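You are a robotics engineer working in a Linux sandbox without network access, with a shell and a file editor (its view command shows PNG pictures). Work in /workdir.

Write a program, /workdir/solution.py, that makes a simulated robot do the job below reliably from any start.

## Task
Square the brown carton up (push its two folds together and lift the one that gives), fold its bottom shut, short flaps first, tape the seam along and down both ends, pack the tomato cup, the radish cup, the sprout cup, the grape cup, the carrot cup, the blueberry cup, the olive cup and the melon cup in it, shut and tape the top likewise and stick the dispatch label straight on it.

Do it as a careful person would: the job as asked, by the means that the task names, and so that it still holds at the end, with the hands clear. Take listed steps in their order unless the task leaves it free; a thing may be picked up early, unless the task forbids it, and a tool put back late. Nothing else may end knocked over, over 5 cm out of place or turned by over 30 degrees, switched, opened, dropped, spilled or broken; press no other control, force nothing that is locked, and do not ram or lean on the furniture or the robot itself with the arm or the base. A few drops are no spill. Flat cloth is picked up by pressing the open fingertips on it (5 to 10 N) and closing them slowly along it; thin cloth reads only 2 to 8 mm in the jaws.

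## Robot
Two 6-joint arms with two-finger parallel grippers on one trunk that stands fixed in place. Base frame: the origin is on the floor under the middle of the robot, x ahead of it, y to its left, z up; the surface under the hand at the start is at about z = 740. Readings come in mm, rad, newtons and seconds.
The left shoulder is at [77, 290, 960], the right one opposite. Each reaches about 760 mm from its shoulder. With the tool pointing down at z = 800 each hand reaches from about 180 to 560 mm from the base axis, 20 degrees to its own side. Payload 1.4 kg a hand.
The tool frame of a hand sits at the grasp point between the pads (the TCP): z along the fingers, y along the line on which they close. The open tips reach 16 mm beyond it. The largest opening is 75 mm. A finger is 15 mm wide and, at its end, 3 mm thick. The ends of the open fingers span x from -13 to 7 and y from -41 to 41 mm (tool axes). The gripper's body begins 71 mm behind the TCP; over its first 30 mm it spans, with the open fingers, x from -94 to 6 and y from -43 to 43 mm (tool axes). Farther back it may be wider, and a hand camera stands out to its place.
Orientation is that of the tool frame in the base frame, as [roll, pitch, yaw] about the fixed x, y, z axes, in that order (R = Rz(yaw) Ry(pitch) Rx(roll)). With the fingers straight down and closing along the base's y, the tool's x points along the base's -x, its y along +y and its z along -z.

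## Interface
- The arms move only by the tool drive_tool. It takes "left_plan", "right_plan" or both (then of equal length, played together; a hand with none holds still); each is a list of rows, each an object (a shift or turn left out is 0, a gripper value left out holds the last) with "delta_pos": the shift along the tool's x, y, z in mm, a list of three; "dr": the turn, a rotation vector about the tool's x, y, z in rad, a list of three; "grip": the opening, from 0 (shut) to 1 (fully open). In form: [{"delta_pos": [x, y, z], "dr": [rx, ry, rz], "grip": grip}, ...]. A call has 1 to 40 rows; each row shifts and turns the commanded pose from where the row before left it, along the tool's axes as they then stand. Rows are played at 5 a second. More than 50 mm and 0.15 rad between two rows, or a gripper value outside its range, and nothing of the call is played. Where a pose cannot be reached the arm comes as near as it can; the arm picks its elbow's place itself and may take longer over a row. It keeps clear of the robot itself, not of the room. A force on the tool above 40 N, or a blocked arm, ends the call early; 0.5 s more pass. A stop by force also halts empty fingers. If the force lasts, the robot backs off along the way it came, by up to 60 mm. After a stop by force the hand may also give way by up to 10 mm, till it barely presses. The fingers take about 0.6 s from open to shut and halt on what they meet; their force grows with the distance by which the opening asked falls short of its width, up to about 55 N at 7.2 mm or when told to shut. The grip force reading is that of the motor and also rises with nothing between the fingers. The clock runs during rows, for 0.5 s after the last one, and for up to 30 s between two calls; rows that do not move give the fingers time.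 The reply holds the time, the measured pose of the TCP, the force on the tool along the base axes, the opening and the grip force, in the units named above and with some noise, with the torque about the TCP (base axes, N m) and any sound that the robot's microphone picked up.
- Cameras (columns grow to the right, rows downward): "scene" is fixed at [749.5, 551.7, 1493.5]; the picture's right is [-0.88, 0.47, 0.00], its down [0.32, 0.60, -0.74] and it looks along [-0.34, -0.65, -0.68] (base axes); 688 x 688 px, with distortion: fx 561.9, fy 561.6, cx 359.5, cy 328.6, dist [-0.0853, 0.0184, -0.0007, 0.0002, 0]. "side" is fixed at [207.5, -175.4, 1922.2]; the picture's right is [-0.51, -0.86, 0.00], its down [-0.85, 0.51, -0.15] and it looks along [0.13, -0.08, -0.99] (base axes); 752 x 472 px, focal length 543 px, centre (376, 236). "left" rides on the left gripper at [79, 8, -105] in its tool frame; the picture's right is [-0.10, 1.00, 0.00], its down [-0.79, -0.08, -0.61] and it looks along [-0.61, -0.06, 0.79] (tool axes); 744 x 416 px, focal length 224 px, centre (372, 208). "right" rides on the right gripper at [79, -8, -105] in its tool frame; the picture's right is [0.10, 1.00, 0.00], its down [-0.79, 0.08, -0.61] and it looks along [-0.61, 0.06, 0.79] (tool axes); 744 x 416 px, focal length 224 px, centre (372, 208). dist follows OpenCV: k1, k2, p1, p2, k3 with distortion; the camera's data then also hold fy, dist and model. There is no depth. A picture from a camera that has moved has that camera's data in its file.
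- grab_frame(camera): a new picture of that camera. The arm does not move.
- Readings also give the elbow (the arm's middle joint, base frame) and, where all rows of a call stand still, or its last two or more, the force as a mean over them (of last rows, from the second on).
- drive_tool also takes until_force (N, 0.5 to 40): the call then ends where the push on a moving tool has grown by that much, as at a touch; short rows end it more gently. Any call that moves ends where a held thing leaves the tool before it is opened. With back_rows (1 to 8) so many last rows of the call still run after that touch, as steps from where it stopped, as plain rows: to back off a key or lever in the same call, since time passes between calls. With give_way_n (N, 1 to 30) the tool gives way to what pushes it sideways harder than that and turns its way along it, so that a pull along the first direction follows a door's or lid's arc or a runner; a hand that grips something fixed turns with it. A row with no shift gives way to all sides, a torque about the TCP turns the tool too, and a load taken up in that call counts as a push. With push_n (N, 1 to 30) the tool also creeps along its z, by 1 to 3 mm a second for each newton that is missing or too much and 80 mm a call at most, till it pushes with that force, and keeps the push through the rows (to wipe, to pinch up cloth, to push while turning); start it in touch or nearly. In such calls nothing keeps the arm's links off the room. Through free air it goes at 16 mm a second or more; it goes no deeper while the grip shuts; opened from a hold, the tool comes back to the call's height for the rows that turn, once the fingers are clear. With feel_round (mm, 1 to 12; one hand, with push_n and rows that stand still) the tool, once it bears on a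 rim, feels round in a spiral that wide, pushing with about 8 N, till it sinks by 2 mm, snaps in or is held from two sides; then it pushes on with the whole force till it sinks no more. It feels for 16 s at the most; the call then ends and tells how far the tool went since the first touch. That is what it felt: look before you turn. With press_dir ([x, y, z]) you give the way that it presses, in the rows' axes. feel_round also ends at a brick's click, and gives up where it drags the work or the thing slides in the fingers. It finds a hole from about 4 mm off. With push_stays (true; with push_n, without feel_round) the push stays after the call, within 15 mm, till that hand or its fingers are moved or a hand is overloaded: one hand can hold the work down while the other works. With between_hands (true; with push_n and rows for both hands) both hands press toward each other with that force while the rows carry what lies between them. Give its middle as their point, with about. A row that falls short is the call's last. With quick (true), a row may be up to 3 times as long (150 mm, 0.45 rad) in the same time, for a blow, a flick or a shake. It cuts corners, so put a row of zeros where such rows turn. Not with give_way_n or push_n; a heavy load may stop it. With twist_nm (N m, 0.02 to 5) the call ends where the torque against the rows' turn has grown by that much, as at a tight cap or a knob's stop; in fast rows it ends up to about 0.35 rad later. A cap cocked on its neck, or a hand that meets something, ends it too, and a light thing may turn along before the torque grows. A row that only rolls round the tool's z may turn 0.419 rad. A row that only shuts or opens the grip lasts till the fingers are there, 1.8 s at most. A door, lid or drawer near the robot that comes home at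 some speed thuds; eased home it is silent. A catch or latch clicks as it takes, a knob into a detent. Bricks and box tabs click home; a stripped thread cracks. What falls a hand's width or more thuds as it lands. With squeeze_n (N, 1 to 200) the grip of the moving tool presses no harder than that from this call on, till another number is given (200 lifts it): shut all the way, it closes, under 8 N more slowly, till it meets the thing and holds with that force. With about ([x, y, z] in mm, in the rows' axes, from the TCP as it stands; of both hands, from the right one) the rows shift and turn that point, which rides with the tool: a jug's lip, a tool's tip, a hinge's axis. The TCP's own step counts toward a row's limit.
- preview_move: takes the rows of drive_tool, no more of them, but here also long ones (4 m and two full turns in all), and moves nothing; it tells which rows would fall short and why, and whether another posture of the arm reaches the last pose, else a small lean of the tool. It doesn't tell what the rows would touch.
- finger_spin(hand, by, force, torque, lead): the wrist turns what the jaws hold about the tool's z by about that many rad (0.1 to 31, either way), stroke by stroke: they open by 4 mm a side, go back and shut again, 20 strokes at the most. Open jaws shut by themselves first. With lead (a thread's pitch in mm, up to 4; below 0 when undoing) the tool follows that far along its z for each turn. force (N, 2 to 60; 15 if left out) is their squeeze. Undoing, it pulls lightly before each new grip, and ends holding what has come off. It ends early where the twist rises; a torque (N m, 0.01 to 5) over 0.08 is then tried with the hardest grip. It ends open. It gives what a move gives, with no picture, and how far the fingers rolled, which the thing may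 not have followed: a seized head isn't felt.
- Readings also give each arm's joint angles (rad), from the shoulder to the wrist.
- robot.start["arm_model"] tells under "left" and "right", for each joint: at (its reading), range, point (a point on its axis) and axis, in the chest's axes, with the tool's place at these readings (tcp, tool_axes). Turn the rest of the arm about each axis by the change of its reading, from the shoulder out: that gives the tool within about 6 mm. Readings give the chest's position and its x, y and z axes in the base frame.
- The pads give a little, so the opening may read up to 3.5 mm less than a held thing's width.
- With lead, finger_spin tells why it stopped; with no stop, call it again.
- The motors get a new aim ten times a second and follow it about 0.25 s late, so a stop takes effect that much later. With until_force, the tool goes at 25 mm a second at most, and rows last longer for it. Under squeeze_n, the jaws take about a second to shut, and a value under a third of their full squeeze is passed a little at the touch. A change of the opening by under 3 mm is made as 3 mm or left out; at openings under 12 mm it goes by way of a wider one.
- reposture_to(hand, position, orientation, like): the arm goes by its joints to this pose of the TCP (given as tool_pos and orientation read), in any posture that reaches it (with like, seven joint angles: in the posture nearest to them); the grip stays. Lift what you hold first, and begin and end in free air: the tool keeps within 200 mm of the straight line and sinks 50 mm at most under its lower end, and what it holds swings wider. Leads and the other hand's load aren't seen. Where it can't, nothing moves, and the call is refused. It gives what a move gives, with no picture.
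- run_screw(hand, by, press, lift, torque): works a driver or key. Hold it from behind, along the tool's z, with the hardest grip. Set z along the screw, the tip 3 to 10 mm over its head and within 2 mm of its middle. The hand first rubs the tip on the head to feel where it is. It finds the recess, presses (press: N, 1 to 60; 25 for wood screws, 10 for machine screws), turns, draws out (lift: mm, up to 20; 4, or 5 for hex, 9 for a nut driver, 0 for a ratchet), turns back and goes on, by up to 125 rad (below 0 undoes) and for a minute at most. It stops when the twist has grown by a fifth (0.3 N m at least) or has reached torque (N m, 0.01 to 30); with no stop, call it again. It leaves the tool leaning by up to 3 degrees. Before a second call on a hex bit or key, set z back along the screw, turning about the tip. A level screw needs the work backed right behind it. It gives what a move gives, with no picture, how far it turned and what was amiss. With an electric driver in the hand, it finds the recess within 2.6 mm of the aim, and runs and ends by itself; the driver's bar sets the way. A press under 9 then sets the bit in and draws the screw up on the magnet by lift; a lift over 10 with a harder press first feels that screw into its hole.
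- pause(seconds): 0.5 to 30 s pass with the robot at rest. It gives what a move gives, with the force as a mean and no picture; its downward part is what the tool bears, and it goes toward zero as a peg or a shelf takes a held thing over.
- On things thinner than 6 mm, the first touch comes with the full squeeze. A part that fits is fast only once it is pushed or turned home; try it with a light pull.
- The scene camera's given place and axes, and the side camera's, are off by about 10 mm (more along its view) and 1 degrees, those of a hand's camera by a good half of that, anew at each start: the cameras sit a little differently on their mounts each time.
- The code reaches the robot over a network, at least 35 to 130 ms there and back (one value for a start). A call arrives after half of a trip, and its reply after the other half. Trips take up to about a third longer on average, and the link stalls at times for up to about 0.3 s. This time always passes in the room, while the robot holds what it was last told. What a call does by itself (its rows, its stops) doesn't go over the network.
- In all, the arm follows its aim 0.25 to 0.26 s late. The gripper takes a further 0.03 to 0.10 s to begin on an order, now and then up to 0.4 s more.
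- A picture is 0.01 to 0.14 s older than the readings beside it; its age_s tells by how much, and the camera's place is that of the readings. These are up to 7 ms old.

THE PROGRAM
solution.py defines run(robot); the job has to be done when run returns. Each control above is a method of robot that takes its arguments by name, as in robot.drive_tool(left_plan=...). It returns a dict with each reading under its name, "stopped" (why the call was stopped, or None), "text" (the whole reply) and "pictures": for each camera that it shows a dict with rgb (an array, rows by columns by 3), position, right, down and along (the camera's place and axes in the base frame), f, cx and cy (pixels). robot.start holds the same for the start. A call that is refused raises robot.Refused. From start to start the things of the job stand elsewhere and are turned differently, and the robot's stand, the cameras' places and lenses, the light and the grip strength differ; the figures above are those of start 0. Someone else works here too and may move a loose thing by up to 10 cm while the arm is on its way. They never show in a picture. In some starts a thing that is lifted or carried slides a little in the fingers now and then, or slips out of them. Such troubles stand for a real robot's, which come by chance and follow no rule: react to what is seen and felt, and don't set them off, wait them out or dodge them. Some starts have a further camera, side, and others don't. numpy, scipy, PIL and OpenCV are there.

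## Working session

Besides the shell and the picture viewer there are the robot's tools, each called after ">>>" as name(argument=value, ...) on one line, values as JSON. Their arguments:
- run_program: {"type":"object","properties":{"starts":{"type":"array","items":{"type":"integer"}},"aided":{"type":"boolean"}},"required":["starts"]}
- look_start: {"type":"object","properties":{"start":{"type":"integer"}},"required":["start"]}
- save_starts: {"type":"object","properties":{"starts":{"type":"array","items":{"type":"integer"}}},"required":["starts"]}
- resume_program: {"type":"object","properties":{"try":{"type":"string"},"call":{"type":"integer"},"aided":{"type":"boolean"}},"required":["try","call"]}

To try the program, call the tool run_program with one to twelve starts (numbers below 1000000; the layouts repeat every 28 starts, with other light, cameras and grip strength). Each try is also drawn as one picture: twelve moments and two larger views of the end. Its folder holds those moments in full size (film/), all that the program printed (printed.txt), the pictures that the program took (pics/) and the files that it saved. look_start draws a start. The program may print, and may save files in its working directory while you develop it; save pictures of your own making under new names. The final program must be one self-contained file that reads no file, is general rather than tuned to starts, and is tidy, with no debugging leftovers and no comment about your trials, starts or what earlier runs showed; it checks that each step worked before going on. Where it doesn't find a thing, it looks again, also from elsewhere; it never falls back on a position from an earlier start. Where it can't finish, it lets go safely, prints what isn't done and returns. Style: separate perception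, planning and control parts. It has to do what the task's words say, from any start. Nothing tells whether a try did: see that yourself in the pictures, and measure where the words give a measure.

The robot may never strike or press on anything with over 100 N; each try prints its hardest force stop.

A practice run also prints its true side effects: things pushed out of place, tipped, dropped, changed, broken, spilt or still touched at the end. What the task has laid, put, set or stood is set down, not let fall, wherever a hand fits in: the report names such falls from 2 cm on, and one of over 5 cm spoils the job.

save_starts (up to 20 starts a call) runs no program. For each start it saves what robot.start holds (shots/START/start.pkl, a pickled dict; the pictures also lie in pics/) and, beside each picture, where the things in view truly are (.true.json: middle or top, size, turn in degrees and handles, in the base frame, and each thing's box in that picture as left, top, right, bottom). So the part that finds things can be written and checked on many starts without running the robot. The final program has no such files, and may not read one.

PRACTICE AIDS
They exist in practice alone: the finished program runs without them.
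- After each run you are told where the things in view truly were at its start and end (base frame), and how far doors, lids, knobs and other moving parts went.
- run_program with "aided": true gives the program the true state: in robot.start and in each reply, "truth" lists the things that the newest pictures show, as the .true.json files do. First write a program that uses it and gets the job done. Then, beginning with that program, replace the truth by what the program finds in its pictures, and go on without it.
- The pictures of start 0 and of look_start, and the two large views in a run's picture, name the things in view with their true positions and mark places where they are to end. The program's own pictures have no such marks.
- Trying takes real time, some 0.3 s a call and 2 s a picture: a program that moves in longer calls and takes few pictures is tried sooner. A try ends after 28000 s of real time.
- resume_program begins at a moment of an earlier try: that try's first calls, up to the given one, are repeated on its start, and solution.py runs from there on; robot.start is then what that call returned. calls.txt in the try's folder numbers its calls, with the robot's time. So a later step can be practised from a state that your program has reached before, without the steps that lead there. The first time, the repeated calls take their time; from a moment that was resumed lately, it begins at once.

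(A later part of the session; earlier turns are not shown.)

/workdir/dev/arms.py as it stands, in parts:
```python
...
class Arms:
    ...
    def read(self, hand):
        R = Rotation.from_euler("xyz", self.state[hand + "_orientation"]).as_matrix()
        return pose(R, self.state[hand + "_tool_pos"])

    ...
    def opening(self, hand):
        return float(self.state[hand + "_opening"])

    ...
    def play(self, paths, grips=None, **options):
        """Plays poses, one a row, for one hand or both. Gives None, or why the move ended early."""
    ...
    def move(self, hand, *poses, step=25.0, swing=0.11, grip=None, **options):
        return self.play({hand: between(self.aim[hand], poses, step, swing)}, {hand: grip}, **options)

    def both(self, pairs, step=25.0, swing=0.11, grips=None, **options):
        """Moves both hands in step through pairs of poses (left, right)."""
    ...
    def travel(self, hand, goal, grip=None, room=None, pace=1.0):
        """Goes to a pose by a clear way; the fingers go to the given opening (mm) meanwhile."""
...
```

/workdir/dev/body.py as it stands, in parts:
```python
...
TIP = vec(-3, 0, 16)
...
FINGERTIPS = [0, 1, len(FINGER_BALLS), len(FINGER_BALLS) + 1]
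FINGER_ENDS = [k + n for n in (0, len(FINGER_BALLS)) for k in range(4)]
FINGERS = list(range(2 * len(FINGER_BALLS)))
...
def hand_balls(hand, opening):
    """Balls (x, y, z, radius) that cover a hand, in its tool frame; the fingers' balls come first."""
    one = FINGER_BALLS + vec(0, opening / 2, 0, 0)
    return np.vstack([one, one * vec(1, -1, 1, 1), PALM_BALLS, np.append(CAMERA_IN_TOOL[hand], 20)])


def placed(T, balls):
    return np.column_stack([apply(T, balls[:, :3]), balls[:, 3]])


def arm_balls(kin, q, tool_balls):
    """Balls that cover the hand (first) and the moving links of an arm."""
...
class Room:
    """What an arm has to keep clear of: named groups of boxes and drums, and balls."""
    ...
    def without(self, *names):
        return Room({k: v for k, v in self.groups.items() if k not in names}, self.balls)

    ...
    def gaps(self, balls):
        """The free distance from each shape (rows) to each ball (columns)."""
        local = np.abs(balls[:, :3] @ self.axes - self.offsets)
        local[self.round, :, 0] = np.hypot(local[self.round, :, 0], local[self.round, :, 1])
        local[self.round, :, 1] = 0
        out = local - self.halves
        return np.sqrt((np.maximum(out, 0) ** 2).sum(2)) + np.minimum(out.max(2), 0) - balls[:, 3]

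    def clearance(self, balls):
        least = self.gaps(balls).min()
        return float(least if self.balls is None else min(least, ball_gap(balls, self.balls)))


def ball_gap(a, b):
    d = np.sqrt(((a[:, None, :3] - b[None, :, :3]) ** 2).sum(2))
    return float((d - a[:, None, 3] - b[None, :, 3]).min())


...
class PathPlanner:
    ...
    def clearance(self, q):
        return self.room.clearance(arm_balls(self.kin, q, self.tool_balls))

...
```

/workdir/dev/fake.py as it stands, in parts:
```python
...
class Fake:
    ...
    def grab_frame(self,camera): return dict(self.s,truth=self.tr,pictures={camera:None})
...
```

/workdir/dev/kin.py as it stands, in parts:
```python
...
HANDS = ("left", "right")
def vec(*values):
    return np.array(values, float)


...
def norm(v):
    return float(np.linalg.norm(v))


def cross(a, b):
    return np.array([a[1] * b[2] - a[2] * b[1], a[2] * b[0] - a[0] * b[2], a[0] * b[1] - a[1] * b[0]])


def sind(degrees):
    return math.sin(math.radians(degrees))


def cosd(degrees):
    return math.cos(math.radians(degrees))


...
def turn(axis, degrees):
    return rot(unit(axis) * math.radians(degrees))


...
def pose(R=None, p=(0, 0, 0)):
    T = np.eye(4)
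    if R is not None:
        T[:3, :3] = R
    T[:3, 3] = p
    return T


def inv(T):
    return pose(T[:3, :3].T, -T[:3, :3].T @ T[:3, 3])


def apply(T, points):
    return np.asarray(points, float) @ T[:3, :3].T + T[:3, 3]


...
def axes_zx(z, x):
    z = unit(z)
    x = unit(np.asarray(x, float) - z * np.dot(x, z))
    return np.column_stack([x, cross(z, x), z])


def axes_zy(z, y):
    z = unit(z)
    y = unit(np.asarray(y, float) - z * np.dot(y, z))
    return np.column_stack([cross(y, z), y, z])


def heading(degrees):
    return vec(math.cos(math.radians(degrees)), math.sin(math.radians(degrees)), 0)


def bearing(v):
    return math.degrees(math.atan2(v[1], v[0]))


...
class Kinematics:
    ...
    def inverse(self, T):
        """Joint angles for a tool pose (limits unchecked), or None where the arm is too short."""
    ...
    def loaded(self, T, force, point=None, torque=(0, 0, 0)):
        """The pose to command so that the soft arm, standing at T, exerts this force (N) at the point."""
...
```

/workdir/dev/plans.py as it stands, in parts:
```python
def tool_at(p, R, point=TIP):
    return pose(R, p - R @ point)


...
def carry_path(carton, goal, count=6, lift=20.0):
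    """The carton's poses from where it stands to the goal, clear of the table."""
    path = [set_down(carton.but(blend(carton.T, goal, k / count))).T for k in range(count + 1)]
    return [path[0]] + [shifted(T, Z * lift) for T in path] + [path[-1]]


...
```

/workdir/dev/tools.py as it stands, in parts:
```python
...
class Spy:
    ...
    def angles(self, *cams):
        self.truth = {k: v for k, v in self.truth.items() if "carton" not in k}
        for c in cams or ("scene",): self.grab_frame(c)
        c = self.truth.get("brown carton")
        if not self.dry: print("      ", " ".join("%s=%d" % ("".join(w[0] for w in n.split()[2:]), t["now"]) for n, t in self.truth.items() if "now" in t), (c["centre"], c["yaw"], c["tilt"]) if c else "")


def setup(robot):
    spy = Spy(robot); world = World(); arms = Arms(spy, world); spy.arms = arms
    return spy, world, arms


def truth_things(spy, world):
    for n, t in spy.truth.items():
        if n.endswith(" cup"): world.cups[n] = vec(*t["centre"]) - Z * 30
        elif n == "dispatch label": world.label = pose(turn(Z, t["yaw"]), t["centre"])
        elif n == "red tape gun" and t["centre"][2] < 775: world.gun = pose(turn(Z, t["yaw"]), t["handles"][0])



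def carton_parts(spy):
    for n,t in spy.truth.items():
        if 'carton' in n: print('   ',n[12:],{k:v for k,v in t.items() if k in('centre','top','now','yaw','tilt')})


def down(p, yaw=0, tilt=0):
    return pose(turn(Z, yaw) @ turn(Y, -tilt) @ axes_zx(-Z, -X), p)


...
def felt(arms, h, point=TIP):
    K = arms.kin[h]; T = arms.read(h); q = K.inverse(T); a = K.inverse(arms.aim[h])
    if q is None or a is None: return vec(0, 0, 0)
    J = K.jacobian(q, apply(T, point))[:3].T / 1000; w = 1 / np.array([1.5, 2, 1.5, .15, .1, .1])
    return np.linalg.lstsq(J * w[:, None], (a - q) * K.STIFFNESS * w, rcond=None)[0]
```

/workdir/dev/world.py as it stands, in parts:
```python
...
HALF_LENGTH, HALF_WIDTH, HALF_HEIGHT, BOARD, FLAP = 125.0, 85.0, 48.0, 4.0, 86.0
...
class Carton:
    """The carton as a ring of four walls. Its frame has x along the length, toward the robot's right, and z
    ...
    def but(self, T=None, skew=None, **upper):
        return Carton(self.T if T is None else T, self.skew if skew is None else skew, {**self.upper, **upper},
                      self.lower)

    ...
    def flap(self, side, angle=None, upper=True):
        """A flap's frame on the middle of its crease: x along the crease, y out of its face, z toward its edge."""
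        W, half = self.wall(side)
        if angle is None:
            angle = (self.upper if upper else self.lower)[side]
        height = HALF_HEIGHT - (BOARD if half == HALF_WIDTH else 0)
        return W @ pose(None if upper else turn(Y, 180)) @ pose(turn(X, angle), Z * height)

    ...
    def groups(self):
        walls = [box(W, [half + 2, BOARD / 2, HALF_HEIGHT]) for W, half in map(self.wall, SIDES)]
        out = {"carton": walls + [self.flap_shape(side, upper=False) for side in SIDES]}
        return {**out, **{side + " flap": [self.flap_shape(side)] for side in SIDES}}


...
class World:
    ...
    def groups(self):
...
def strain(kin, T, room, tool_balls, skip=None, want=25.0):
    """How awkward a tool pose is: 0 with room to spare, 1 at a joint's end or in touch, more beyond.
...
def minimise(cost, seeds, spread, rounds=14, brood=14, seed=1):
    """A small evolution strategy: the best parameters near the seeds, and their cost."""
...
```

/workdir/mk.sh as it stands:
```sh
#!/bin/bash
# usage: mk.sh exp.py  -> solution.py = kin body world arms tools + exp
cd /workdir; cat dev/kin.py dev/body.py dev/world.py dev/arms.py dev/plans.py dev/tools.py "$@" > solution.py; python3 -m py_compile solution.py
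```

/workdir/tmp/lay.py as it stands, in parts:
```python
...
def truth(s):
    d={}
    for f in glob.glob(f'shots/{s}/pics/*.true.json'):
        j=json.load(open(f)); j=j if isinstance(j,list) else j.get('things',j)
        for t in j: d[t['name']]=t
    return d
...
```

```bash
cd /workdir; cat >> dev/plans.py <<'E'


def attitude(head, pitch, roll):
    """Tool axes: the fingers point toward `head` and `pitch` degrees down; with no roll they close level."""
    return turn(Z, head) @ turn(Y, pitch - 90) @ axes_zx(-Z, -X) @ turn(Z, roll)


def plan_stroke(kin, tool_balls, stops, skip=FINGERTIPS, want=20.0, extra=None, point=TIP, seed=1):
    """Tool poses that lead a point of the hand through the stops, each a place and the room at that moment.
    The hand turns evenly on the way; `extra` may add a cost for each pose. Also gives the worst strain."""
    shares = np.linspace(0, 1, len(stops))

    def poses(p):
        return [tool_at(place, attitude(*(p[:3] + (2 * s - 1) * p[3:])), point) for (place, _), s in zip(stops, shares)]

    def strains(p):
        return [strain(kin, T, room, tool_balls, skip, want)[0] + (extra(k, T) if extra else 0)
                for k, (T, (_, room)) in enumerate(zip(poses(p), stops))]

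    def cost(p):
        values = strains(p)
        return max(values) + 0.3 * np.mean(values) + norm(p[3:]) / 400 + abs(p[2]) / 1500

    home = bearing(stops[len(stops) // 2][0] - kin.base)
    seeds = [(home + head, pitch, roll, 0, 0, 0) for head in (-70, -35, 0, 35, 70) for pitch in (15, 40, 65, 85)
             for roll in (-90, -45, 0, 45, 90)]
    p, _ = minimise(cost, seeds, (15, 10, 20, 8, 8, 8), seed=seed)
    return poses(p), max(strains(p))
E
cat > dev/e13.py <<'E'


def scene37(spy, world):
    spy.grab_frame('scene'); truth_things(spy,world)
    world.gun=pose(turn(Z,10),[365,-367,769])
    world.cups={'a':vec(343,474,740),'b':vec(418,387,740),'c':vec(473,492,740),'d':vec(620,210,740),'e':vec(569,384,740)}
    c=spy.truth['brown carton']; ex=heading(c['yaw'])
    world.carton=Carton(pose(axes_zx(cross(ex,Z),ex),vec(*c['centre'][:2],829)+ex*6),86)


def room_with(arms, hand, carton):
    keep=arms.world.carton; arms.world.carton=carton; r=arms.room(hand); arms.world.carton=keep; return r


def sweep(spy, world, arms, hand, side, angles, along=0, r=62, face=1):
    c=world.carton
    def place(a,off): return apply(c.flap(side,a),[along,face*(BOARD/2+off),r])
    stops=[(place(angles[0],20),room_with(arms,hand,c.but(**{side:angles[0]})))]+[(place(a,3),room_with(arms,hand,c.but(**{side:a}))) for a in angles]
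    P,v=plan_stroke(arms.kin[hand],hand_balls(hand,0),stops,FINGER_ENDS,want=12)
    print('sweep',hand,side,round(v,2),P[0][:3,2],P[-1][:3,2])
    return P


def run(robot):
    spy,world,arms=setup(robot); spy.verbose=False
    scene37(spy,world); c=world.carton
    spy.angles('scene')
    hold=apply(c.flap('near'),[85,-2,70])
    P,v=plan_stroke(arms.kin['right'],hand_balls('right',0),[(hold+Z*25,arms.room('right')),(hold,arms.room('right'))],FINGER_ENDS,want=12)
    print('hold',hold,v,P[0][:3,2])
    arms.travel('right',P[0],grip=0); arms.move('right',arms.kin['right'].loaded(P[1],-Z*8),step=8)
    P=sweep(spy,world,arms,'left','left',[0,22,45,68,90,110,125],along=0)
    arms.travel('left',P[0],grip=0)
    at=0
    for k in (2,3,5,6,7):
        arms.move('left',*P[1:k+1],step=12); print('push',k,felt(arms,'left')); spy.angles('scene')
        arms.move('left',*P[k-1::-1],step=20); spy.angles('scene')
    spy.grab_frame('side')
E
./mk.sh dev/e13.py && python3 dev/fake.py 37 70 | tail -20
```

```text
hold [336.6 150.  744.2] 0.0 [ 0.4  0.7 -0.6]
sweep left left 1.95 [ 0.3 -0.9 -0.4] [ 0.5 -0.8 -0.2]
push 2 [-0.  0.  0.]
push 3 [-0.  0.  0.]
push 5 [-0.  0.  0.]
push 6 [0. 0. 0.]
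push 7 [ 0. -0. -0.]
```

```bash
cd /workdir; cat >> dev/tools.py <<'E'


def why(kin, T, room, tool_balls, skip=None):
    q = kin.inverse(T)
    if q is None: return "unreachable"
    b = arm_balls(kin, q, tool_balls); g = room.gaps(b)
    if skip is not None: g[:, skip] = 999
    s, k = np.unravel_index(g.argmin(), g.shape); m = np.minimum(q - kin.low, kin.high - q)
    other = "" if room.balls is None else " arm %.0f" % ball_gap(b, room.balls)
    return "j%d %.2f %s/b%d %.0f%s" % (m.argmin(), m.min(), room.names[s], k, g.min(), other)


def scene37(spy, world):
    spy.grab_frame('scene'); truth_things(spy,world)
    world.gun=pose(turn(Z,10),[365,-367,769])
    world.cups={'a':vec(343,474,740),'b':vec(418,387,740),'c':vec(473,492,740),'d':vec(620,210,740),'e':vec(569,384,740)}
    c=spy.truth['brown carton']; ex=heading(c['yaw'])
    world.carton=Carton(pose(axes_zx(cross(ex,Z),ex),vec(*c['centre'][:2],829)+ex*6),86)


def room_with(arms, hand, carton):
    keep=arms.world.carton; arms.world.carton=carton; r=arms.room(hand); arms.world.carton=keep; return r
E
cat > dev/e13.py <<'E'


def sweep(spy, world, arms, hand, side, angles, along=0, r=62, face=1):
    c=world.carton
    def place(a,off): return apply(c.flap(side,a),[along,face*(BOARD/2+off),r])
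    stops=[(place(angles[0],20),room_with(arms,hand,c.but(**{side:angles[0]})))]+[(place(a,3),room_with(arms,hand,c.but(**{side:a}))) for a in angles]
    P,v=plan_stroke(arms.kin[hand],hand_balls(hand,0),stops,FINGER_ENDS,want=12)
    print('sweep',hand,side,round(v,2),P[0][:3,2],P[-1][:3,2])
    if spy.dry: print([why(arms.kin[hand],T,s[1],hand_balls(hand,0),FINGER_ENDS) for T,s in zip(P,stops)])
    return P


def run(robot):
    spy,world,arms=setup(robot); spy.verbose=False
    scene37(spy,world); c=world.carton
    spy.angles('scene')
    hold=apply(c.flap('near'),[-85,-2,70])
    P,v=plan_stroke(arms.kin['right'],hand_balls('right',0),[(hold+Z*25,arms.room('right')),(hold,arms.room('right'))],FINGER_ENDS,want=12)
    print('hold',hold,v,P[0][:3,2])
    arms.travel('right',P[0],grip=0); arms.move('right',arms.kin['right'].loaded(P[1],-Z*8),step=8)
    P=sweep(spy,world,arms,'left','left',[0,22,45,68,90,110,125],along=0,r=70)
    arms.travel('left',P[0],grip=0)
    at=0
    for k in (2,3,5,6,7):
        arms.move('left',*P[1:k+1],step=12); print('push',k,felt(arms,'left')); spy.angles('scene')
        arms.move('left',*P[k-1::-1],step=20); spy.angles('scene')
    spy.grab_frame('side')
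E
./mk.sh dev/e13.py && python3 dev/fake.py 37 70 | head -5
```

```text
hold [327.7 -19.8 744.2] 0.0 [ 0.8  0.2 -0.6]
sweep left left 1.93 [ 0.4 -0.8 -0.5] [ 0.7 -0.7 -0.2]
['j4 0.52 left flap/b15 42 arm 167', 'j2 0.45 left flap/b15 26 arm 151', 'j2 0.33 left flap/b15 31 arm 127', 'j2 0.30 far flap/b23 23 arm 112', 'j3 0.24 carton/b17 12 arm 103', 'j3 0.10 carton/b6 -9 arm 86', 'j3 -0.01 carton/b17 -11 arm 81', 'j3 -0.12 carton/b19 -8 arm 81']Traceback (most recent call last):
  File "/workdir/dev/fake.py", line 37, in <module>
    G['run'](Fake(st,tr))
    ~~~~~~~~^^^^^^^^^^^^^
  File "solution.py", line 875, in run
    arms.travel('left',P[0],grip=0)
    ~~~~~~~~~~~^^^^^^^^^^^^^^^^^^^^
  File "solution.py", line 599, in travel
    raise Trouble("something is in the %s arm's way" % hand)
sol.Trouble: something is in the left arm's way
```

```bash
cd /workdir; sed -i "s/\[0,22,45,68,90,110,125\],along=0,r=70/[0,22,45,68,90,103],along=15,r=72/; s/for k in (2,3,5,6,7)/for k in (2,3,5,6)/; s/    arms.travel('left',P\[0\],grip=0)/    arms.grip('left',0); arms.travel('left',P[0],grip=0)/" dev/e13.py; ./mk.sh dev/e13.py && python3 dev/fake.py 37 70 | head -5
```

```text
hold [327.7 -19.8 744.2] 0.0 [ 0.8  0.2 -0.6]
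sweep left left 0.89 [ 0.3 -0.9 -0.3] [ 0.8 -0.5 -0.4]
['j4 0.28 b/b24 48 arm 168', 'j4 0.33 left flap/b15 31 arm 152', 'j2 0.27 left flap/b15 34 arm 127', 'j3 0.20 far flap/b23 22 arm 97', 'j3 0.07 far flap/b23 5 arm 65', 'j3 0.06 far flap/b23 1 arm 51', 'j3 0.04 carton/b17 1 arm 51']
push 2 [ 0. -0. -0.]
push 3 [ 0. -0. -0.]
```

>>> resume_program(try="037_start11", call=70, aided=true)

```text
start 11: the program ran to its end; ended at 130 s after 23 calls; force stops 0; side effects: cup carton front bottom is still touched; cup carton back bottom is still touched; picture: runs/042_start11/film.png
truly, at the start (base frame, mm): brown carton middle [435.0, 65.0, 742.0], turned -90.0 degrees; tomato cup middle [408.0, 251.0, 770.0], turned 72.0 degrees; brown carton inside top [393.0, 65.0, 828.0], turned -90.0 degrees; radish cup middle [323.0, -532.0, 770.0], turned 174.0 degrees; sprout cup middle [404.0, 373.0, 770.0], turned 97.0 degrees; grape cup middle [504.0, 273.0, 770.0], turned 157.0 degrees; carrot cup middle [660.0, 352.0, 770.0], turned 110.0 degrees; blueberry cup middle [569.0, 384.0, 770.0], turned 164.0 degrees; olive cup middle [620.0, 210.0, 770.0], turned -94.0 degrees; melon cup middle [778.0, 278.0, 770.0], turned -145.0 degrees; dispatch label middle [510.0, -475.0, 815.0], turned -90.0 degrees; brown carton back bottom flap middle [344.0, -105.0, 752.0], turned to 0.0 degrees (shut 90.0, open 0.0); brown carton front bottom flap middle [344.0, 65.0, 742.0], turned to 0.0 degrees (shut 90.0, open 0.0); brown carton left bottom flap middle [348.0, 105.0, 749.0], turned to 0.0 degrees (shut 90.0, open 0.0); brown carton back wall middle [435.0, -105.0, 752.0], turned to 178.0 degrees (shut 90.0, open 0.0); brown carton left wall middle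 [435.0, 105.0, 749.0], turned to 2.0 degrees (shut 90.0, open 0.0)
truly, at the end (base frame, mm): brown carton middle [459.0, 50.0, 742.0], turned -97.0 degrees; tomato cup middle [346.0, 475.0, 770.0], turned 82.0 degrees; brown carton inside top [417.0, 55.0, 829.0], turned -97.0 degrees; radish cup middle [323.0, -532.0, 770.0], turned 174.0 degrees; sprout cup middle [414.0, 380.0, 770.0], turned 100.0 degrees; grape cup middle [475.0, 489.0, 770.0], turned 155.0 degrees; carrot cup middle [660.0, 352.0, 770.0], turned 110.0 degrees; blueberry cup middle [569.0, 384.0, 770.0], turned 164.0 degrees; olive cup middle [620.0, 210.0, 770.0], turned -94.0 degrees; melon cup middle [778.0, 278.0, 770.0], turned -145.0 degrees; dispatch label middle [510.0, -475.0, 815.0], turned -90.0 degrees; brown carton right bottom flap middle [350.0, -125.0, 802.0], turned to -0.0 degrees (shut 90.0, open 0.0); brown carton front bottom flap middle [368.0, 61.0, 742.0], turned to -0.1 degrees (shut 90.0, open 0.0); brown carton left bottom flap middle [379.0, 125.0, 804.0], turned to 1.6 degrees (shut 90.0, open 0.0); brown carton back bottom flap middle [354.0, -59.0, 867.0], turned to -2.2 degrees (shut 90.0, open 0.0); brown carton right wall middle [437.0, -135.0, 802.0], turned to 44.9 degrees (shut 90.0, open 0.0)
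truly, parts that move: brown carton back bottom flap turns from 90 (shut) to 0 (open) degrees: 0 at the start, -2.5 to 0 on the way, -2.2 at the end; brown carton front bottom flap turns from 90 (shut) to 0 (open) degrees: 0 at the start, -0.1 to 0.5 on the way, -0.1 at the end; brown carton left bottom flap turns from 90 (shut) to 0 (open) degrees: 0 at the start, 0 to 1.7 on the way, 1.6 at the end; brown carton back wall turns from 90 (shut) to 0 (open) degrees: 178 at the start, 92.4 to 178 on the way, 96.6 at the end; brown carton left wall turns from 90 (shut) to 0 (open) degrees: 2 at the start, 2 to 83.4 on the way, 44.7 at the end; brown carton right wall turns from 90 (shut) to 0 (open) degrees: 87.6 at the start, 44.9 to 87.6 on the way, 44.9 at the end; brown carton right bottom flap turns from 90 (shut) to 0 (open) degrees: -0 at the start, -0 to -0 on the way, -0 at the end; brown carton right top flap turns from 90 (shut) to 0 (open) degrees: 0.1 at the start, 0.1 to 0.1 on the way, 0.1 at the end
       rw=83 rtf=0 rbf=0 ftf=0 bw=96 fbf=0 ([450.0, 59.0, 742.0], -93.0, 0)
hold [327.7 -19.8 744.2] 0.0 [ 0.8  0.2 -0.6]
sweep left left 0.9 [ 0.4 -0.9 -0.3] [ 0.8 -0.5 -0.3]
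push 2 [ 5.1 -8.9 -2.2]
       lbf=0 rbf=0 fbf=0 lw=69 rw=69 bbf=0 ([451.0, 59.0, 742.0], -93.0, 0)
       lbf=0 rbf=0 fbf=0 lw=69 rw=69 bbf=0 ([451.0, 59.0, 742.0], -93.0, 0)
push 3 [ 2.1 -1.1  1. ]
       lbf=1 rbf=0 lw=55 fbf=0 bbf=0 rw=55 ([451.0, 59.0, 742.0], -93.0, 0)
       lbf=1 rbf=0 fbf=0 bbf=0 lw=54 rw=54 ([451.0, 59.0, 742.0], -93.0, 0)
push 5 [ 2.3 -2.7 -1.2]
       lbf=1 lw=45 rbf=0 fbf=0 bbf=-2 ([457.0, 51.0, 742.0], -96.0, 0)
       rbf=0 fbf=0 lbf=1 bbf=-2 rw=45 ([457.0, 51.0, 742.0], -96.0, 0)
push 6 [ 2.4 -1.9  0. ]
       lbf=1 lw=44 rbf=0 fbf=0 bbf=-2 ([459.0, 50.0, 742.0], -97.0, 0)
       rbf=0 fbf=0 lbf=1 bbf=-2 rw=44 ([459.0, 50.0, 742.0], -97.0, 0)
```

```bash
cd /workdir
cat >> dev/plans.py <<'E'


def flap_grip(carton, side, along, depth, slant, flip):
    """A tool pose with the pads on both faces of a flap, the fingers coming over its edge at a slant."""
    R = axes_zy(-Z * cosd(slant) + X * sind(slant), Y * flip)
    return carton.flap(side) @ pose(R, [along, 0, FLAP - depth])


def plan_flap_carry(kin, hand, world, room, goal):
    """A grip on the roof flap by which one hand can stand the carton up at the goal."""
    path = carry_path(world.carton, goal, 4)
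    room = room.without(*world.carton.groups())
    local = world.carton.but(np.eye(4))
    body = Room(local.groups()).without("far flap")
    balls = hand_balls(hand, 30)

    def strains(p, flip):
        grip = flap_grip(local, "far", *p, flip)
        off = grip @ pose(None, -Z * 70)
        values = [1 - body.clearance(placed(grip, balls)) / 12,
                  1 - Room(local.groups()).clearance(np.delete(placed(grip, balls), FINGERS, 0)) / 12]
        for T in [path[0] @ off, path[-1] @ off] + [T @ grip for T in path]:
            values.append(strain(kin, T, room, balls)[0])
        return values

    results = []
    for flip in (1, -1):
        def cost(p):
            values = strains(p, flip)
            return max(values) + 0.2 * np.mean(values) + abs(p[0]) / 250 + abs(p[1] - 30) / 60
        seeds = [(along, 30, slant) for along in (-50, 0, 50) for slant in (-60, -40, -20, 0, 20, 40, 60)]
        p, value = minimise(cost, seeds, (15, 4, 10), rounds=8)
        results.append((value, flip, p, strains(p, flip)))
    return min(results, key=lambda r: r[0])
E
cat > dev/e14.py <<'E'


def run(robot):
    spy,world,arms=setup(robot); spy.verbose=False
    scene37(spy,world); c=world.carton
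    for h in HANDS:
      for gx,gyaw in ((400,-90),(360,-90),(400,-70),(400,-110)):
        v,flip,p,s=plan_flap_carry(arms.kin[h],h,world,Room(world.groups()),pose(turn(Z,gyaw),[gx,30,874]))
        print(h,gx,gyaw,round(v,2),flip,p,np.round(s,1))
E
./mk.sh dev/e14.py && python3 dev/fake.py 37 70 | head -15
```

```text
left 400 -90 2.24 -1 [-82.   29.9  66.9] [ 1.8 -0.1  1.8  0.4  1.6  1.3  0.   0.   0.   0.   0. ]
left 360 -90 2.24 -1 [-82.   29.9  66.9] [ 1.8 -0.1  1.8  0.2  1.6  1.3  0.   0.   0.   0.   0. ]
left 400 -70 2.41 -1 [-107.9   26.5   65.2] [ 1.7 -2.2  1.8  0.3  1.7  1.4  0.   0.4  0.9  1.4  1.4]
left 400 -110 3.22 -1 [92.7 23.  54.1] [-0.6  2.6  2.3  1.3  1.5  1.2  0.1  0.3  0.4  0.3  0.3]
right 400 -90 2.03 1 [-66.5  30.5 -38. ] [-2.5  1.5  1.6  1.2  1.   0.8  0.5  1.1  1.4  1.4  1.4]
right 360 -90 2.04 1 [-66.5  30.5 -38. ] [-2.5  1.5  1.6  1.3  1.   0.8  0.5  1.2  1.5  1.6  1.6]
right 400 -70 9.06 1 [ 12.5  29.9 -77.2] [2.4 2.4 1.5 8.7 1.1 0.9 0.1 0.4 0.3 0.5 0.5]
right 400 -110 2.18 -1 [ -0.1  29.8 -32.7] [0.7 1.3 2.1 0.2 1.4 0.9 0.  0.  0.  0.  0. ]
```

```bash
cd /workdir; cat > dev/e14.py <<'E'


def run(robot):
    spy,world,arms=setup(robot); spy.verbose=False
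    scene37(spy,world); c=world.carton
    room=Room(world.groups()).without('far flap')
    for h,al in (('right',-20),('left',20)):
      b=hand_balls(h,30)
      for flip in (1,-1):
        for bend in (0,-20,-35):
          for sl in (0,20):
            sl=sl*(-1 if h=='right' else 1)
            out=[]
            for C in (c.but(far=bend),Carton(pose(turn(Z,-90),[390,30,894])).but(far=bend*0.5)):
                w=World(); w.carton=C; r=Room(w.groups()).without('far flap')
                out.append(why(arms.kin[h],flap_grip(C,'far',al,25,sl,flip),r,b))
            print(h,flip,bend,sl,out)
E
./mk.sh dev/e14.py && python3 dev/fake.py 37 70 | head -30
```

```text
right 1 0 0 ['j3 0.06 robot/b36 -13', 'unreachable']
right 1 0 -20 ['j3 -0.08 robot/b36 -1', 'unreachable']
right 1 -20 0 ['j5 -0.33 carton/b0 46', 'unreachable']
right 1 -20 -20 ['j5 0.06 right flap/b21 32', 'unreachable']
right 1 -35 0 ['j5 -0.48 carton/b0 45', 'unreachable']
right 1 -35 -20 ['j5 -0.14 right flap/b21 41', 'unreachable']
right -1 0 0 ['j4 0.18 robot/b36 -5', 'unreachable']
right -1 0 -20 ['j3 0.14 robot/b36 -14', 'unreachable']
right -1 -20 0 ['j4 0.39 left flap/b10 36', 'unreachable']
right -1 -20 -20 ['j4 0.68 carton/b11 47', 'unreachable']
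right -1 -35 0 ['j4 0.64 carton/b11 45', 'unreachable']
right -1 -35 -20 ['j4 0.88 carton/b11 47', 'unreachable']
left 1 0 0 ['j3 -0.05 robot/b36 -16', 'unreachable']
left 1 0 20 ['j3 -0.24 robot/b36 -21', 'unreachable']
left 1 -20 0 ['j4 0.52 right flap/b21 36', 'unreachable']
left 1 -20 20 ['j2 0.45 carton/b0 48', 'unreachable']
left 1 -35 0 ['j4 0.74 carton/b0 45', 'unreachable']
left 1 -35 20 ['j2 0.67 carton/b0 47', 'unreachable']
left -1 0 0 ['j3 -0.33 robot/b36 -20', 'unreachable']
left -1 0 20 ['j3 -0.46 robot/b36 -9', 'j5 0.03 left flap/b10 31']
left -1 -20 0 ['j5 0.02 carton/b11 46', 'unreachable']
left -1 -20 20 ['j5 0.24 left flap/b10 33', 'unreachable']
left -1 -35 0 ['j5 -0.13 carton/b11 45', 'unreachable']
left -1 -35 20 ['j5 0.11 left flap/b10 41', 'unreachable']
```

```bash
cd /workdir; python3 - <<'E'
s=open('dev/plans.py').read()
i=s.index('def plan_flap_carry')
s=s[:i]+'''def plan_flap_carry(kin, hand, world, room, goal):
    """A grip on the roof flap by which one hand can stand the carton up at the goal."""
    path = carry_path(world.carton, goal, 4, 10)
    room = room.without(*world.carton.groups())
    local = world.carton.but(np.eye(4))
    body = Room(local.groups()).without("far flap")
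    balls = hand_balls(hand, 24)

    def strains(p, flip):
        along, slant, first, last = p
        depth = 26
        values = [1 - (71 * cosd(slant) - 94 * abs(sind(slant)) - depth + 12) / 15 if slant * flip < 0 else
                  1 - (85 * cosd(slant) - 99 * abs(sind(slant)) - depth + 12) / 15]
        for k, T in enumerate(path):
            bend = first + (last - first) * min(1, max(0, (k - 1) / (len(path) - 3)))
            grip = flap_grip(local.but(far=bend), "far", along, depth, slant, flip)
            values.append(strain(kin, T @ grip, room, balls)[0])
            if k in (0, len(path) - 1):
                values += [1 - body.clearance(placed(grip, balls)) / 12,
                           strain(kin, T @ grip @ pose(None, -Z * 50), room, balls)[0]]
        return values

    results = []
    for flip in (1, -1):
        def cost(p):
            values = strains(p, flip)
            return max(values) + 0.2 * np.mean(values) + abs(p[0]) / 200 + abs(p[2]) / 100 + abs(p[3]) / 80
        seeds = [(along, slant, -25, 20) for along in (-50, 0, 50) for slant in (-25, 0, 25)]
        p, value = minimise(cost, seeds, (15, 10, 8, 8), rounds=12)
        results.append((value, flip, p, strains(p, flip)))
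    return min(results, key=lambda r: r[0])
'''
open('dev/plans.py','w').write(s)
E
cat > dev/e14.py <<'E'


def run(robot):
    spy,world,arms=setup(robot); spy.verbose=False
    scene37(spy,world); c=world.carton
    for h in HANDS:
      for gx,gy,gyaw in ((400,30,-90),(360,30,-90),(430,30,-90),(400,-60,-90),(400,30,-70),(400,30,-110)):
        v,flip,p,s=plan_flap_carry(arms.kin[h],h,world,Room(world.groups()),pose(turn(Z,gyaw),[gx,gy,874]))
        print(h,gx,gy,gyaw,round(v,2),flip,p,np.round(s,1))
E
./mk.sh dev/e14.py && python3 dev/fake.py 37 70 | head -15
```

```text
left 400 30 -90 0.36 1 [  5.6  19.1 -22.   16.8] [-1.3  0.  -2.8  0.   0.   0.   0.   0.   0.   0.  -1.8  0. ]
left 360 30 -90 0.33 1 [ -1.   20.2 -24.9  13.5] [-1.1  0.  -2.8  0.   0.   0.   0.   0.   0.   0.  -1.5  0. ]
left 430 30 -90 0.4 1 [ -0.9  21.1 -26.1  17.7] [-1.   0.  -2.8  0.   0.   0.   0.   0.   0.   0.  -1.2  0. ]
left 400 -60 -90 0.45 1 [ -2.5  21.3 -25.   20.7] [-0.9  0.  -2.8  0.   0.   0.   0.   0.   0.   0.  -1.   0. ]
left 400 30 -70 0.35 1 [  6.7  23.6 -25.4  11. ] [-0.6  0.  -2.8  0.   0.   0.   0.   0.   0.   0.  -1.1  0. ]
left 400 30 -110 0.25 1 [-1.   5.3 -9.9 22.1] [-3.1  0.  -2.7  0.   0.   0.   0.   0.   0.   0.  -2.   0. ]
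right 400 30 -90 0.27 -1 [ -2.7 -16.6 -10.3  20.8] [-1.6  0.  -2.8  0.   0.   0.   0.   0.   0.   0.  -1.8  0. ]
right 360 30 -90 0.22 -1 [  0.3 -21.2  -9.4  15.8] [-1.   0.  -2.1  0.   0.   0.   0.   0.   0.   0.  -1.2  0. ]
right 430 30 -90 0.29 -1 [ -1.  -21.4  -9.6  20.5] [-0.9  0.  -2.1  0.   0.   0.   0.   0.   0.   0.  -0.9  0. ]
right 400 -60 -90 0.21 -1 [ -0.2 -17.9  -9.4  16.5] [-1.4  0.  -2.6  0.   0.   0.   0.   0.   0.   0.  -1.7  0. ]
right 400 30 -70 0.28 -1 [ -1.  -15.9 -10.2  21.8] [-1.7  0.  -2.8  0.   0.   0.   0.   0.   0.   0.  -1.8  0. ]
right 400 30 -110 0.22 -1 [  1.  -24.6  -9.9  12.9] [-0.5  0.  -1.5  0.   0.   0.   0.   0.   0.   0.  -0.7  0. ]
```

```bash
cd /workdir; cat > dev/e14.py <<'E'


def run(robot):
    spy,world,arms=setup(robot); spy.verbose=False
    scene37(spy,world); c=world.carton; h='right'
    goal=pose(turn(Z,-90),[390,20,874])
    arms.travel('left',down(vec(300,330,980),0))
    v,flip,p,s=plan_flap_carry(arms.kin[h],h,world,arms.room(h),goal); print(v,flip,p)
    along,slant,b0,b1=p
    local=c.but(np.eye(4))
    G=lambda T,b: T@flap_grip(local.but(far=b),'far',along,26,slant,flip)
    path=carry_path(c,goal,6,10)
    arms.travel(h,G(path[0],b0)@pose(None,-Z*55),grip=55)
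    arms.move(h,G(path[0],b0),step=12); spy.angles('scene')
    arms.grip(h,0,2,squeeze_n=200); print(arms.opening(h),felt(arms,h)); spy.angles('scene')
    for k,T in enumerate(path[1:]):
        b=b0+(b1-b0)*min(1,max(0,(k-3)/3))
        arms.move(h,G(T,b),step=15,swing=0.08); print(k,round(b),arms.opening(h),felt(arms,h)); spy.angles('scene')
    arms.grip(h,50); spy.angles('scene')
    arms.move(h,arms.aim[h]@pose(None,-Z*50)); spy.angles('scene','side'); carton_parts(spy)
E
./mk.sh dev/e14.py && python3 dev/fake.py 37 70 | head -15
```

```text
0.2351454949213003 -1 [ -0.5 -21.7  -9.8  15.9]
0.0 [-0. -0.  0.]
0 -10 0.0 [-0. -0.  0.]
1 -10 0.0 [-0. -0.  0.]
2 -10 0.0 [-0. -0.  0.]
3 -10 0.0 [-0. -0.  0.]
4 -1 0.0 [-0. -0.  0.]
5 7 0.0 [-0. -0.  0.]
6 16 0.0 [-0. -0.  0.]
7 16 0.0 [-0. -0.  0.]
     {'centre': [450.0, 59.0, 742.0], 'yaw': -93.0, 'tilt': 0}
     right wall {'centre': [443.0, -77.0, 828.0], 'now': 83.7}
     right top flap {'centre': [531.0, -82.0, 828.0], 'now': 0.1}
     right bottom flap {'centre': [356.0, -73.0, 828.0], 'now': -0.0}
     front top flap {'centre': [542.0, 54.0, 742.0], 'now': 0.7}
```

>>> resume_program(try="037_start11", call=70, aided=true)

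```text
start 11: the program ran to its end; ended at 119 s after 28 calls; force stops 0; side effects: none; picture: runs/043_start11/film.png
truly, at the start (base frame, mm): brown carton middle [435.0, 65.0, 742.0], turned -90.0 degrees; tomato cup middle [408.0, 251.0, 770.0], turned 72.0 degrees; brown carton inside top [393.0, 65.0, 828.0], turned -90.0 degrees; radish cup middle [323.0, -532.0, 770.0], turned 174.0 degrees; sprout cup middle [404.0, 373.0, 770.0], turned 97.0 degrees; grape cup middle [504.0, 273.0, 770.0], turned 157.0 degrees; carrot cup middle [660.0, 352.0, 770.0], turned 110.0 degrees; blueberry cup middle [569.0, 384.0, 770.0], turned 164.0 degrees; olive cup middle [620.0, 210.0, 770.0], turned -94.0 degrees; melon cup middle [778.0, 278.0, 770.0], turned -145.0 degrees; dispatch label middle [510.0, -475.0, 815.0], turned -90.0 degrees; brown carton back bottom flap middle [344.0, -105.0, 752.0], turned to 0.0 degrees (shut 90.0, open 0.0); brown carton front bottom flap middle [344.0, 65.0, 742.0], turned to 0.0 degrees (shut 90.0, open 0.0); brown carton left bottom flap middle [348.0, 105.0, 749.0], turned to 0.0 degrees (shut 90.0, open 0.0); brown carton back wall middle [435.0, -105.0, 752.0], turned to 178.0 degrees (shut 90.0, open 0.0); brown carton left wall middle [435.0, 105.0, 749.0], turned to 2.0 degrees (shut 90.0, open 0.0)
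truly, at the end (base frame, mm): brown carton middle [306.0, 25.0, 874.0], turned -89.0 degrees; tomato cup middle [346.0, 475.0, 770.0], turned 82.0 degrees; brown carton inside top [393.0, 26.0, 916.0], turned -89.0 degrees; radish cup middle [323.0, -532.0, 770.0], turned 174.0 degrees; sprout cup middle [414.0, 380.0, 770.0], turned 100.0 degrees; grape cup middle [475.0, 489.0, 770.0], turned 155.0 degrees; carrot cup middle [660.0, 352.0, 770.0], turned 110.0 degrees; blueberry cup middle [569.0, 384.0, 770.0], turned 164.0 degrees; olive cup middle [620.0, 210.0, 770.0], turned -94.0 degrees; melon cup middle [778.0, 278.0, 770.0], turned -145.0 degrees; dispatch label middle [510.0, -475.0, 815.0], turned -90.0 degrees; brown carton back bottom flap middle [477.0, 1.0, 965.0], turned to 1.5 degrees (shut 90.0, open 0.0); brown carton right bottom flap middle [393.0, -114.0, 961.0], turned to -0.0 degrees (shut 90.0, open 0.0); brown carton back wall middle [478.0, 1.0, 874.0], turned to 99.0 degrees (shut 90.0, open 0.0); brown carton front bottom flap middle [306.0, 25.0, 965.0], turned to 0.5 degrees (shut 90.0, open 0.0); brown carton left bottom flap middle [391.0, 140.0, 961.0], turned to 0.0 degrees (shut 90.0, open 0.0)
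truly, parts that move: brown carton back bottom flap turns from 90 (shut) to 0 (open) degrees: 0 at the start, -7.5 to 13.1 on the way, 1.5 at the end; brown carton front bottom flap turns from 90 (shut) to 0 (open) degrees: 0 at the start, 0 to 0.5 on the way, 0.5 at the end; brown carton left bottom flap turns from 90 (shut) to 0 (open) degrees: 0 at the start, 0 to 0 on the way, 0 at the end; brown carton back wall turns from 90 (shut) to 0 (open) degrees: 178 at the start, 92.4 to 178 on the way, 99 at the end; brown carton left wall turns from 90 (shut) to 0 (open) degrees: 2 at the start, 2 to 2 on the way, 2 at the end; brown carton right wall turns from 90 (shut) to 0 (open) degrees: 87.6 at the start, 81.3 to 87.6 on the way, 81.3 at the end; brown carton right bottom flap turns from 90 (shut) to 0 (open) degrees: -0 at the start, -0 to -0 on the way, -0 at the end; brown carton right top flap turns from 90 (shut) to 0 (open) degrees: 0.1 at the start, 0.1 to 0.1 on the way, 0.1 at the end
0.23167449290533235 -1 [ -0.5 -21.7  -9.8  15.9]
       bbf=0 bw=96 rbf=0 lbf=0 fbf=0 rw=83 ([450.0, 59.0, 742.0], -93.0, 0)
2.9 [ 6.9  1.3 -2.8]
       bbf=-7 bw=97 rbf=0 lbf=0 fbf=0 rw=82 ([450.0, 60.0, 744.0], -93.0, 1)
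0 -10 2.7 [ 5.9  1.  -2.2]
       bbf=-6 bw=98 rbf=0 lbf=0 fbf=0 rw=81 ([446.0, 59.0, 748.0], -93.0, 3)
1 -10 2.7 [ 3.8  0.3 -2.9]
       bbf=-4 bw=99 rbf=0 lbf=0 fbf=0 ([408.0, 52.0, 787.0], -92.0, 19)
2 -10 2.7 [ 2.  -0.1 -1.5]
       bbf=-2 bw=99 rbf=0 lbf=0 fbf=0 ([367.0, 44.0, 826.0], -91.0, 37)
3 -10 2.7 [-0.  -0.3  0. ]
       bbf=-2 bw=99 rbf=0 lbf=0 fbf=0 ([338.0, 36.0, 860.0], -90.0, 53)
4 -1 2.7 [ 0.3 -0.5  0.1]
       bbf=-2 bw=99 rbf=0 lbf=0 fbf=0 ([335.0, 32.0, 867.0], -90.0, 60)
5 7 2.7 [-0.1 -0.5 -1.9]
       bbf=-1 bw=97 rbf=0 lbf=0 fbf=0 ([338.0, 28.0, 863.0], -91.0, 66)
6 16 2.7 [-2.6  0.9 -6.8]
       bbf=8 bw=96 rbf=0 lbf=0 fbf=0 ([348.0, 26.0, 865.0], -91.0, 76)
7 16 2.7 [-2.2  0.3 -5.7]
       bbf=13 bw=97 rbf=0 lbf=0 fbf=0 ([336.0, 29.0, 869.0], -90.0, 83)
       bbf=1 bw=98 rbf=0 lbf=0 fbf=0 ([308.0, 25.0, 874.0], -89.0, 90)
       bbf=1 rbf=0 bw=99 fbf=0 lbf=0 ([306.0, 25.0, 874.0], -89.0, 90)
     {'centre': [306.0, 25.0, 874.0], 'yaw': -89.0, 'tilt': 90}
     inside {'top': [393.0, 26.0, 916.0], 'yaw': -89.0}
     back bottom flap {'centre': [477.0, 1.0, 965.0], 'now': 1.5}
     right bottom flap {'centre': [393.0, -114.0, 961.0], 'now': -0.0}
     back wall {'centre': [478.0, 1.0, 874.0], 'now': 99.0}
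     front bottom flap {'centre': [306.0, 25.0, 965.0], 'now': 0.5}
     left bottom flap {'centre': [391.0, 140.0, 961.0], 'now': 0.0}
```

```bash
cd /workdir; tail -2 runs/043_start11/calls.txt
cat >> dev/tools.py <<'E'


def scene43(spy, world):
    spy.grab_frame('scene'); truth_things(spy,world)
    world.gun=pose(turn(Z,10),[365,-367,769])
    world.cups={'a':vec(343,474,740),'b':vec(418,387,740),'c':vec(473,492,740),'d':vec(620,210,740),'e':vec(569,384,740)}
    c=spy.truth['brown carton']; ex=heading(c['yaw'])
    world.carton=Carton(pose(turn(Z,c['yaw']),vec(*c['centre'][:2],874)+cross(Z,ex)*87))
E
cat > dev/e15.py <<'E'


def pair_sweep(spy, world, arms, sides, angles, r=64):
    c=world.carton; out={}
    for hand,side in zip(HANDS,sides):
        s=1 if hand=='left' else -1
        def place(a,off): return apply(c.flap(side,a),[0,BOARD/2+off,r])
        def room(a):
            w=world.carton; world.carton=c.but(**{k:a for k in sides}); g=world.groups(); world.carton=w
            return Room(g)
        def extra(k,T):
            b=placed(inv(c.T)@T,hand_balls(hand,0))[len(FINGERS):]
            return max(0,1-(-s*b[:,0]-b[:,3]).min()/12)
        stops=[(place(angles[0],20),room(angles[0]))]+[(place(a,3),room(a)) for a in angles]
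        P,v=plan_stroke(arms.kin[hand],hand_balls(hand,0),stops,FINGER_ENDS,want=12,extra=extra)
        print('sweep',hand,side,round(v,2),P[0][:3,2],P[-1][:3,2])
        if spy.dry: print([why(arms.kin[hand],T,st[1],hand_balls(hand,0),FINGER_ENDS) for T,st in zip(P,stops)])
        out[hand]=P
    return list(zip(out['left'],out['right']))


def run(robot):
    spy,world,arms=setup(robot); spy.verbose=False
    scene43(spy,world); c=world.carton
    arms.play({h:[arms.aim[h]] for h in HANDS},dict(left=0,right=0))
    P=pair_sweep(spy,world,arms,('left','right'),[0,22,45,68,90,110,130])
    for h,T in zip(HANDS,P[0]): arms.travel(h,T)
    for k in (2,3,5,7):
        arms.both(P[1:k+1],step=12); print('push',k,felt(arms,'left'),felt(arms,'right')); spy.angles('scene')
        arms.both(P[k-1::-1],step=20); spy.angles('scene')
    c=world.carton=c.but(left=90,right=90)
    P=pair_sweep(spy,world,arms,('far','near'),[0,22,45,68,90])
    for h,T in zip(HANDS,P[0]): arms.travel(h,T)
    for k in (2,3,5):
        arms.both(P[1:k+1],step=12); print('push',k,felt(arms,'left'),felt(arms,'right')); spy.angles('scene')
        arms.both(P[k-1::-1],step=20); spy.angles('scene')
    spy.grab_frame('side')
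E
./mk.sh dev/e15.py && python3 dev/fake.py 43 98 | grep -v push | head -15
```

```text
97 118.7 s grab_frame
98 118.8 s grab_frame
sweep left left 0.0 [ 0.2 -0.4 -0.9] [ 0.2 -0.4 -0.9]
['j3 0.45 left flap/b16 26', 'j3 0.46 left flap/b15 16', 'j3 0.49 left flap/b15 23', 'j3 0.55 left flap/b15 32', 'j3 0.63 left flap/b15 37', 'j3 0.72 near flap/b23 29', 'j3 0.79 left flap/b4 26', 'j3 0.86 left flap/b4 12']
sweep right right 0.0 [ 0.1  0.4 -0.9] [ 0.1  0.4 -0.9]
['j3 0.40 right flap/b5 26', 'j3 0.41 right flap/b4 16', 'j3 0.44 right flap/b4 23', 'j3 0.49 right flap/b4 32', 'j3 0.57 right flap/b4 37', 'j3 0.66 near flap/b22 31', 'j3 0.75 right flap/b15 26', 'j3 0.82 right flap/b15 13']
sweep left far 0.88 [ 0.3 -0.5 -0.8] [ 0.4 -0.5 -0.8]
['j3 0.50 far flap/b4 4', 'j3 0.62 far flap/b4 1', 'j3 0.74 far flap/b4 3', 'j3 0.88 far flap/b4 8', 'j3 1.03 far flap/b4 16', 'j5 1.07 far flap/b4 23']
sweep right near 0.0 [ 0.6  0.6 -0.6] [ 0.5  0.7 -0.5]
['j2 0.80 near flap/b16 25', 'j2 0.81 near flap/b16 13', 'j2 0.82 near flap/b16 20', 'j2 0.81 near flap/b15 22', 'j2 0.77 near flap/b15 20', 'j2 0.72 near flap/b15 13']
```

>>> resume_program(try="043_start11", call=98, aided=true)

```text
start 11: the program crashed; ended at 131 s after 5 calls; force stops 1, the hardest at 50 N; side effects: cup carton back bottom is still touched; picture: runs/044_start11/film.png
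truly, at the start (base frame, mm): brown carton middle [435.0, 65.0, 742.0], turned -90.0 degrees; tomato cup middle [408.0, 251.0, 770.0], turned 72.0 degrees; brown carton inside top [393.0, 65.0, 828.0], turned -90.0 degrees; radish cup middle [323.0, -532.0, 770.0], turned 174.0 degrees; sprout cup middle [404.0, 373.0, 770.0], turned 97.0 degrees; grape cup middle [504.0, 273.0, 770.0], turned 157.0 degrees; carrot cup middle [660.0, 352.0, 770.0], turned 110.0 degrees; blueberry cup middle [569.0, 384.0, 770.0], turned 164.0 degrees; olive cup middle [620.0, 210.0, 770.0], turned -94.0 degrees; melon cup middle [778.0, 278.0, 770.0], turned -145.0 degrees; dispatch label middle [510.0, -475.0, 815.0], turned -90.0 degrees; brown carton back bottom flap middle [344.0, -105.0, 752.0], turned to 0.0 degrees (shut 90.0, open 0.0); brown carton front bottom flap middle [344.0, 65.0, 742.0], turned to 0.0 degrees (shut 90.0, open 0.0); brown carton left bottom flap middle [348.0, 105.0, 749.0], turned to 0.0 degrees (shut 90.0, open 0.0); brown carton back wall middle [435.0, -105.0, 752.0], turned to 178.0 degrees (shut 90.0, open 0.0); brown carton left wall middle [435.0, 105.0, 749.0], turned to 2.0 degrees (shut 90.0, open 0.0)
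truly, at the end (base frame, mm): brown carton middle [323.0, -8.0, 874.0], turned -105.0 degrees; tomato cup middle [346.0, 475.0, 770.0], turned 82.0 degrees; brown carton inside top [407.0, -31.0, 916.0], turned -105.0 degrees; radish cup middle [323.0, -532.0, 770.0], turned 174.0 degrees; sprout cup middle [414.0, 380.0, 770.0], turned 100.0 degrees; grape cup middle [475.0, 489.0, 770.0], turned 155.0 degrees; carrot cup middle [660.0, 352.0, 770.0], turned 110.0 degrees; blueberry cup middle [569.0, 384.0, 770.0], turned 164.0 degrees; olive cup middle [620.0, 210.0, 770.0], turned -94.0 degrees; melon cup middle [778.0, 278.0, 770.0], turned -145.0 degrees; dispatch label middle [510.0, -475.0, 815.0], turned -90.0 degrees; brown carton back bottom flap middle [431.0, -136.0, 965.0], turned to 8.1 degrees (shut 90.0, open 0.0); brown carton right bottom flap middle [344.0, -196.0, 961.0], turned to -2.5 degrees (shut 90.0, open 0.0); brown carton back wall middle [437.0, -138.0, 874.0], turned to 124.1 degrees (shut 90.0, open 0.0); brown carton left bottom flap middle [415.0, 49.0, 961.0], turned to 0.0 degrees (shut 90.0, open 0.0); brown carton right wall middle [345.0, -195.0, 874.0], turned to 55.9 degrees (shut 90.0, open 0.0)
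truly, parts that move: brown carton back bottom flap turns from 90 (shut) to 0 (open) degrees: 0 at the start, -7.5 to 13.1 on the way, 8.1 at the end; brown carton front bottom flap turns from 90 (shut) to 0 (open) degrees: 0 at the start, 0 to 0.5 on the way, 0.5 at the end; brown carton left bottom flap turns from 90 (shut) to 0 (open) degrees: 0 at the start, 0 to 0 on the way, 0 at the end; brown carton back wall turns from 90 (shut) to 0 (open) degrees: 178 at the start, 92.4 to 178 on the way, 124.1 at the end; brown carton left wall turns from 90 (shut) to 0 (open) degrees: 2 at the start, 2 to 79.8 on the way, 79.8 at the end; brown carton right wall turns from 90 (shut) to 0 (open) degrees: 87.6 at the start, 54.9 to 87.6 on the way, 55.9 at the end; brown carton right bottom flap turns from 90 (shut) to 0 (open) degrees: -0 at the start, -2.5 to -0 on the way, -2.5 at the end; brown carton right top flap turns from 90 (shut) to 0 (open) degrees: 0.1 at the start, 0.1 to 0.1 on the way, 0.1 at the end
sweep left left 0.0 [ 0.2 -0.5 -0.9] [ 0.2 -0.4 -0.9]
sweep right right 0.0 [ 0.1  0.4 -0.9] [ 0.1  0.4 -0.9]
  5 131.4 run>:927         R[ 419 -138 1020] e[26 -7 25] a10 F[-5 -3 11] o2.3 stopped in row 1 (right hand): the force on the tool passed its limit 
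Traceback (most recent call last):
  File "solution.py", line 927, in run
    for h,T in zip(HANDS,P[0]): arms.travel(h,T)
                                ~~~~~~~~~~~^^^^^
  File "solution.py", line 620, in travel
    raise Trouble("no clear way for the %s arm" % hand)
<run_path>.Trouble: no clear way for the right arm
```

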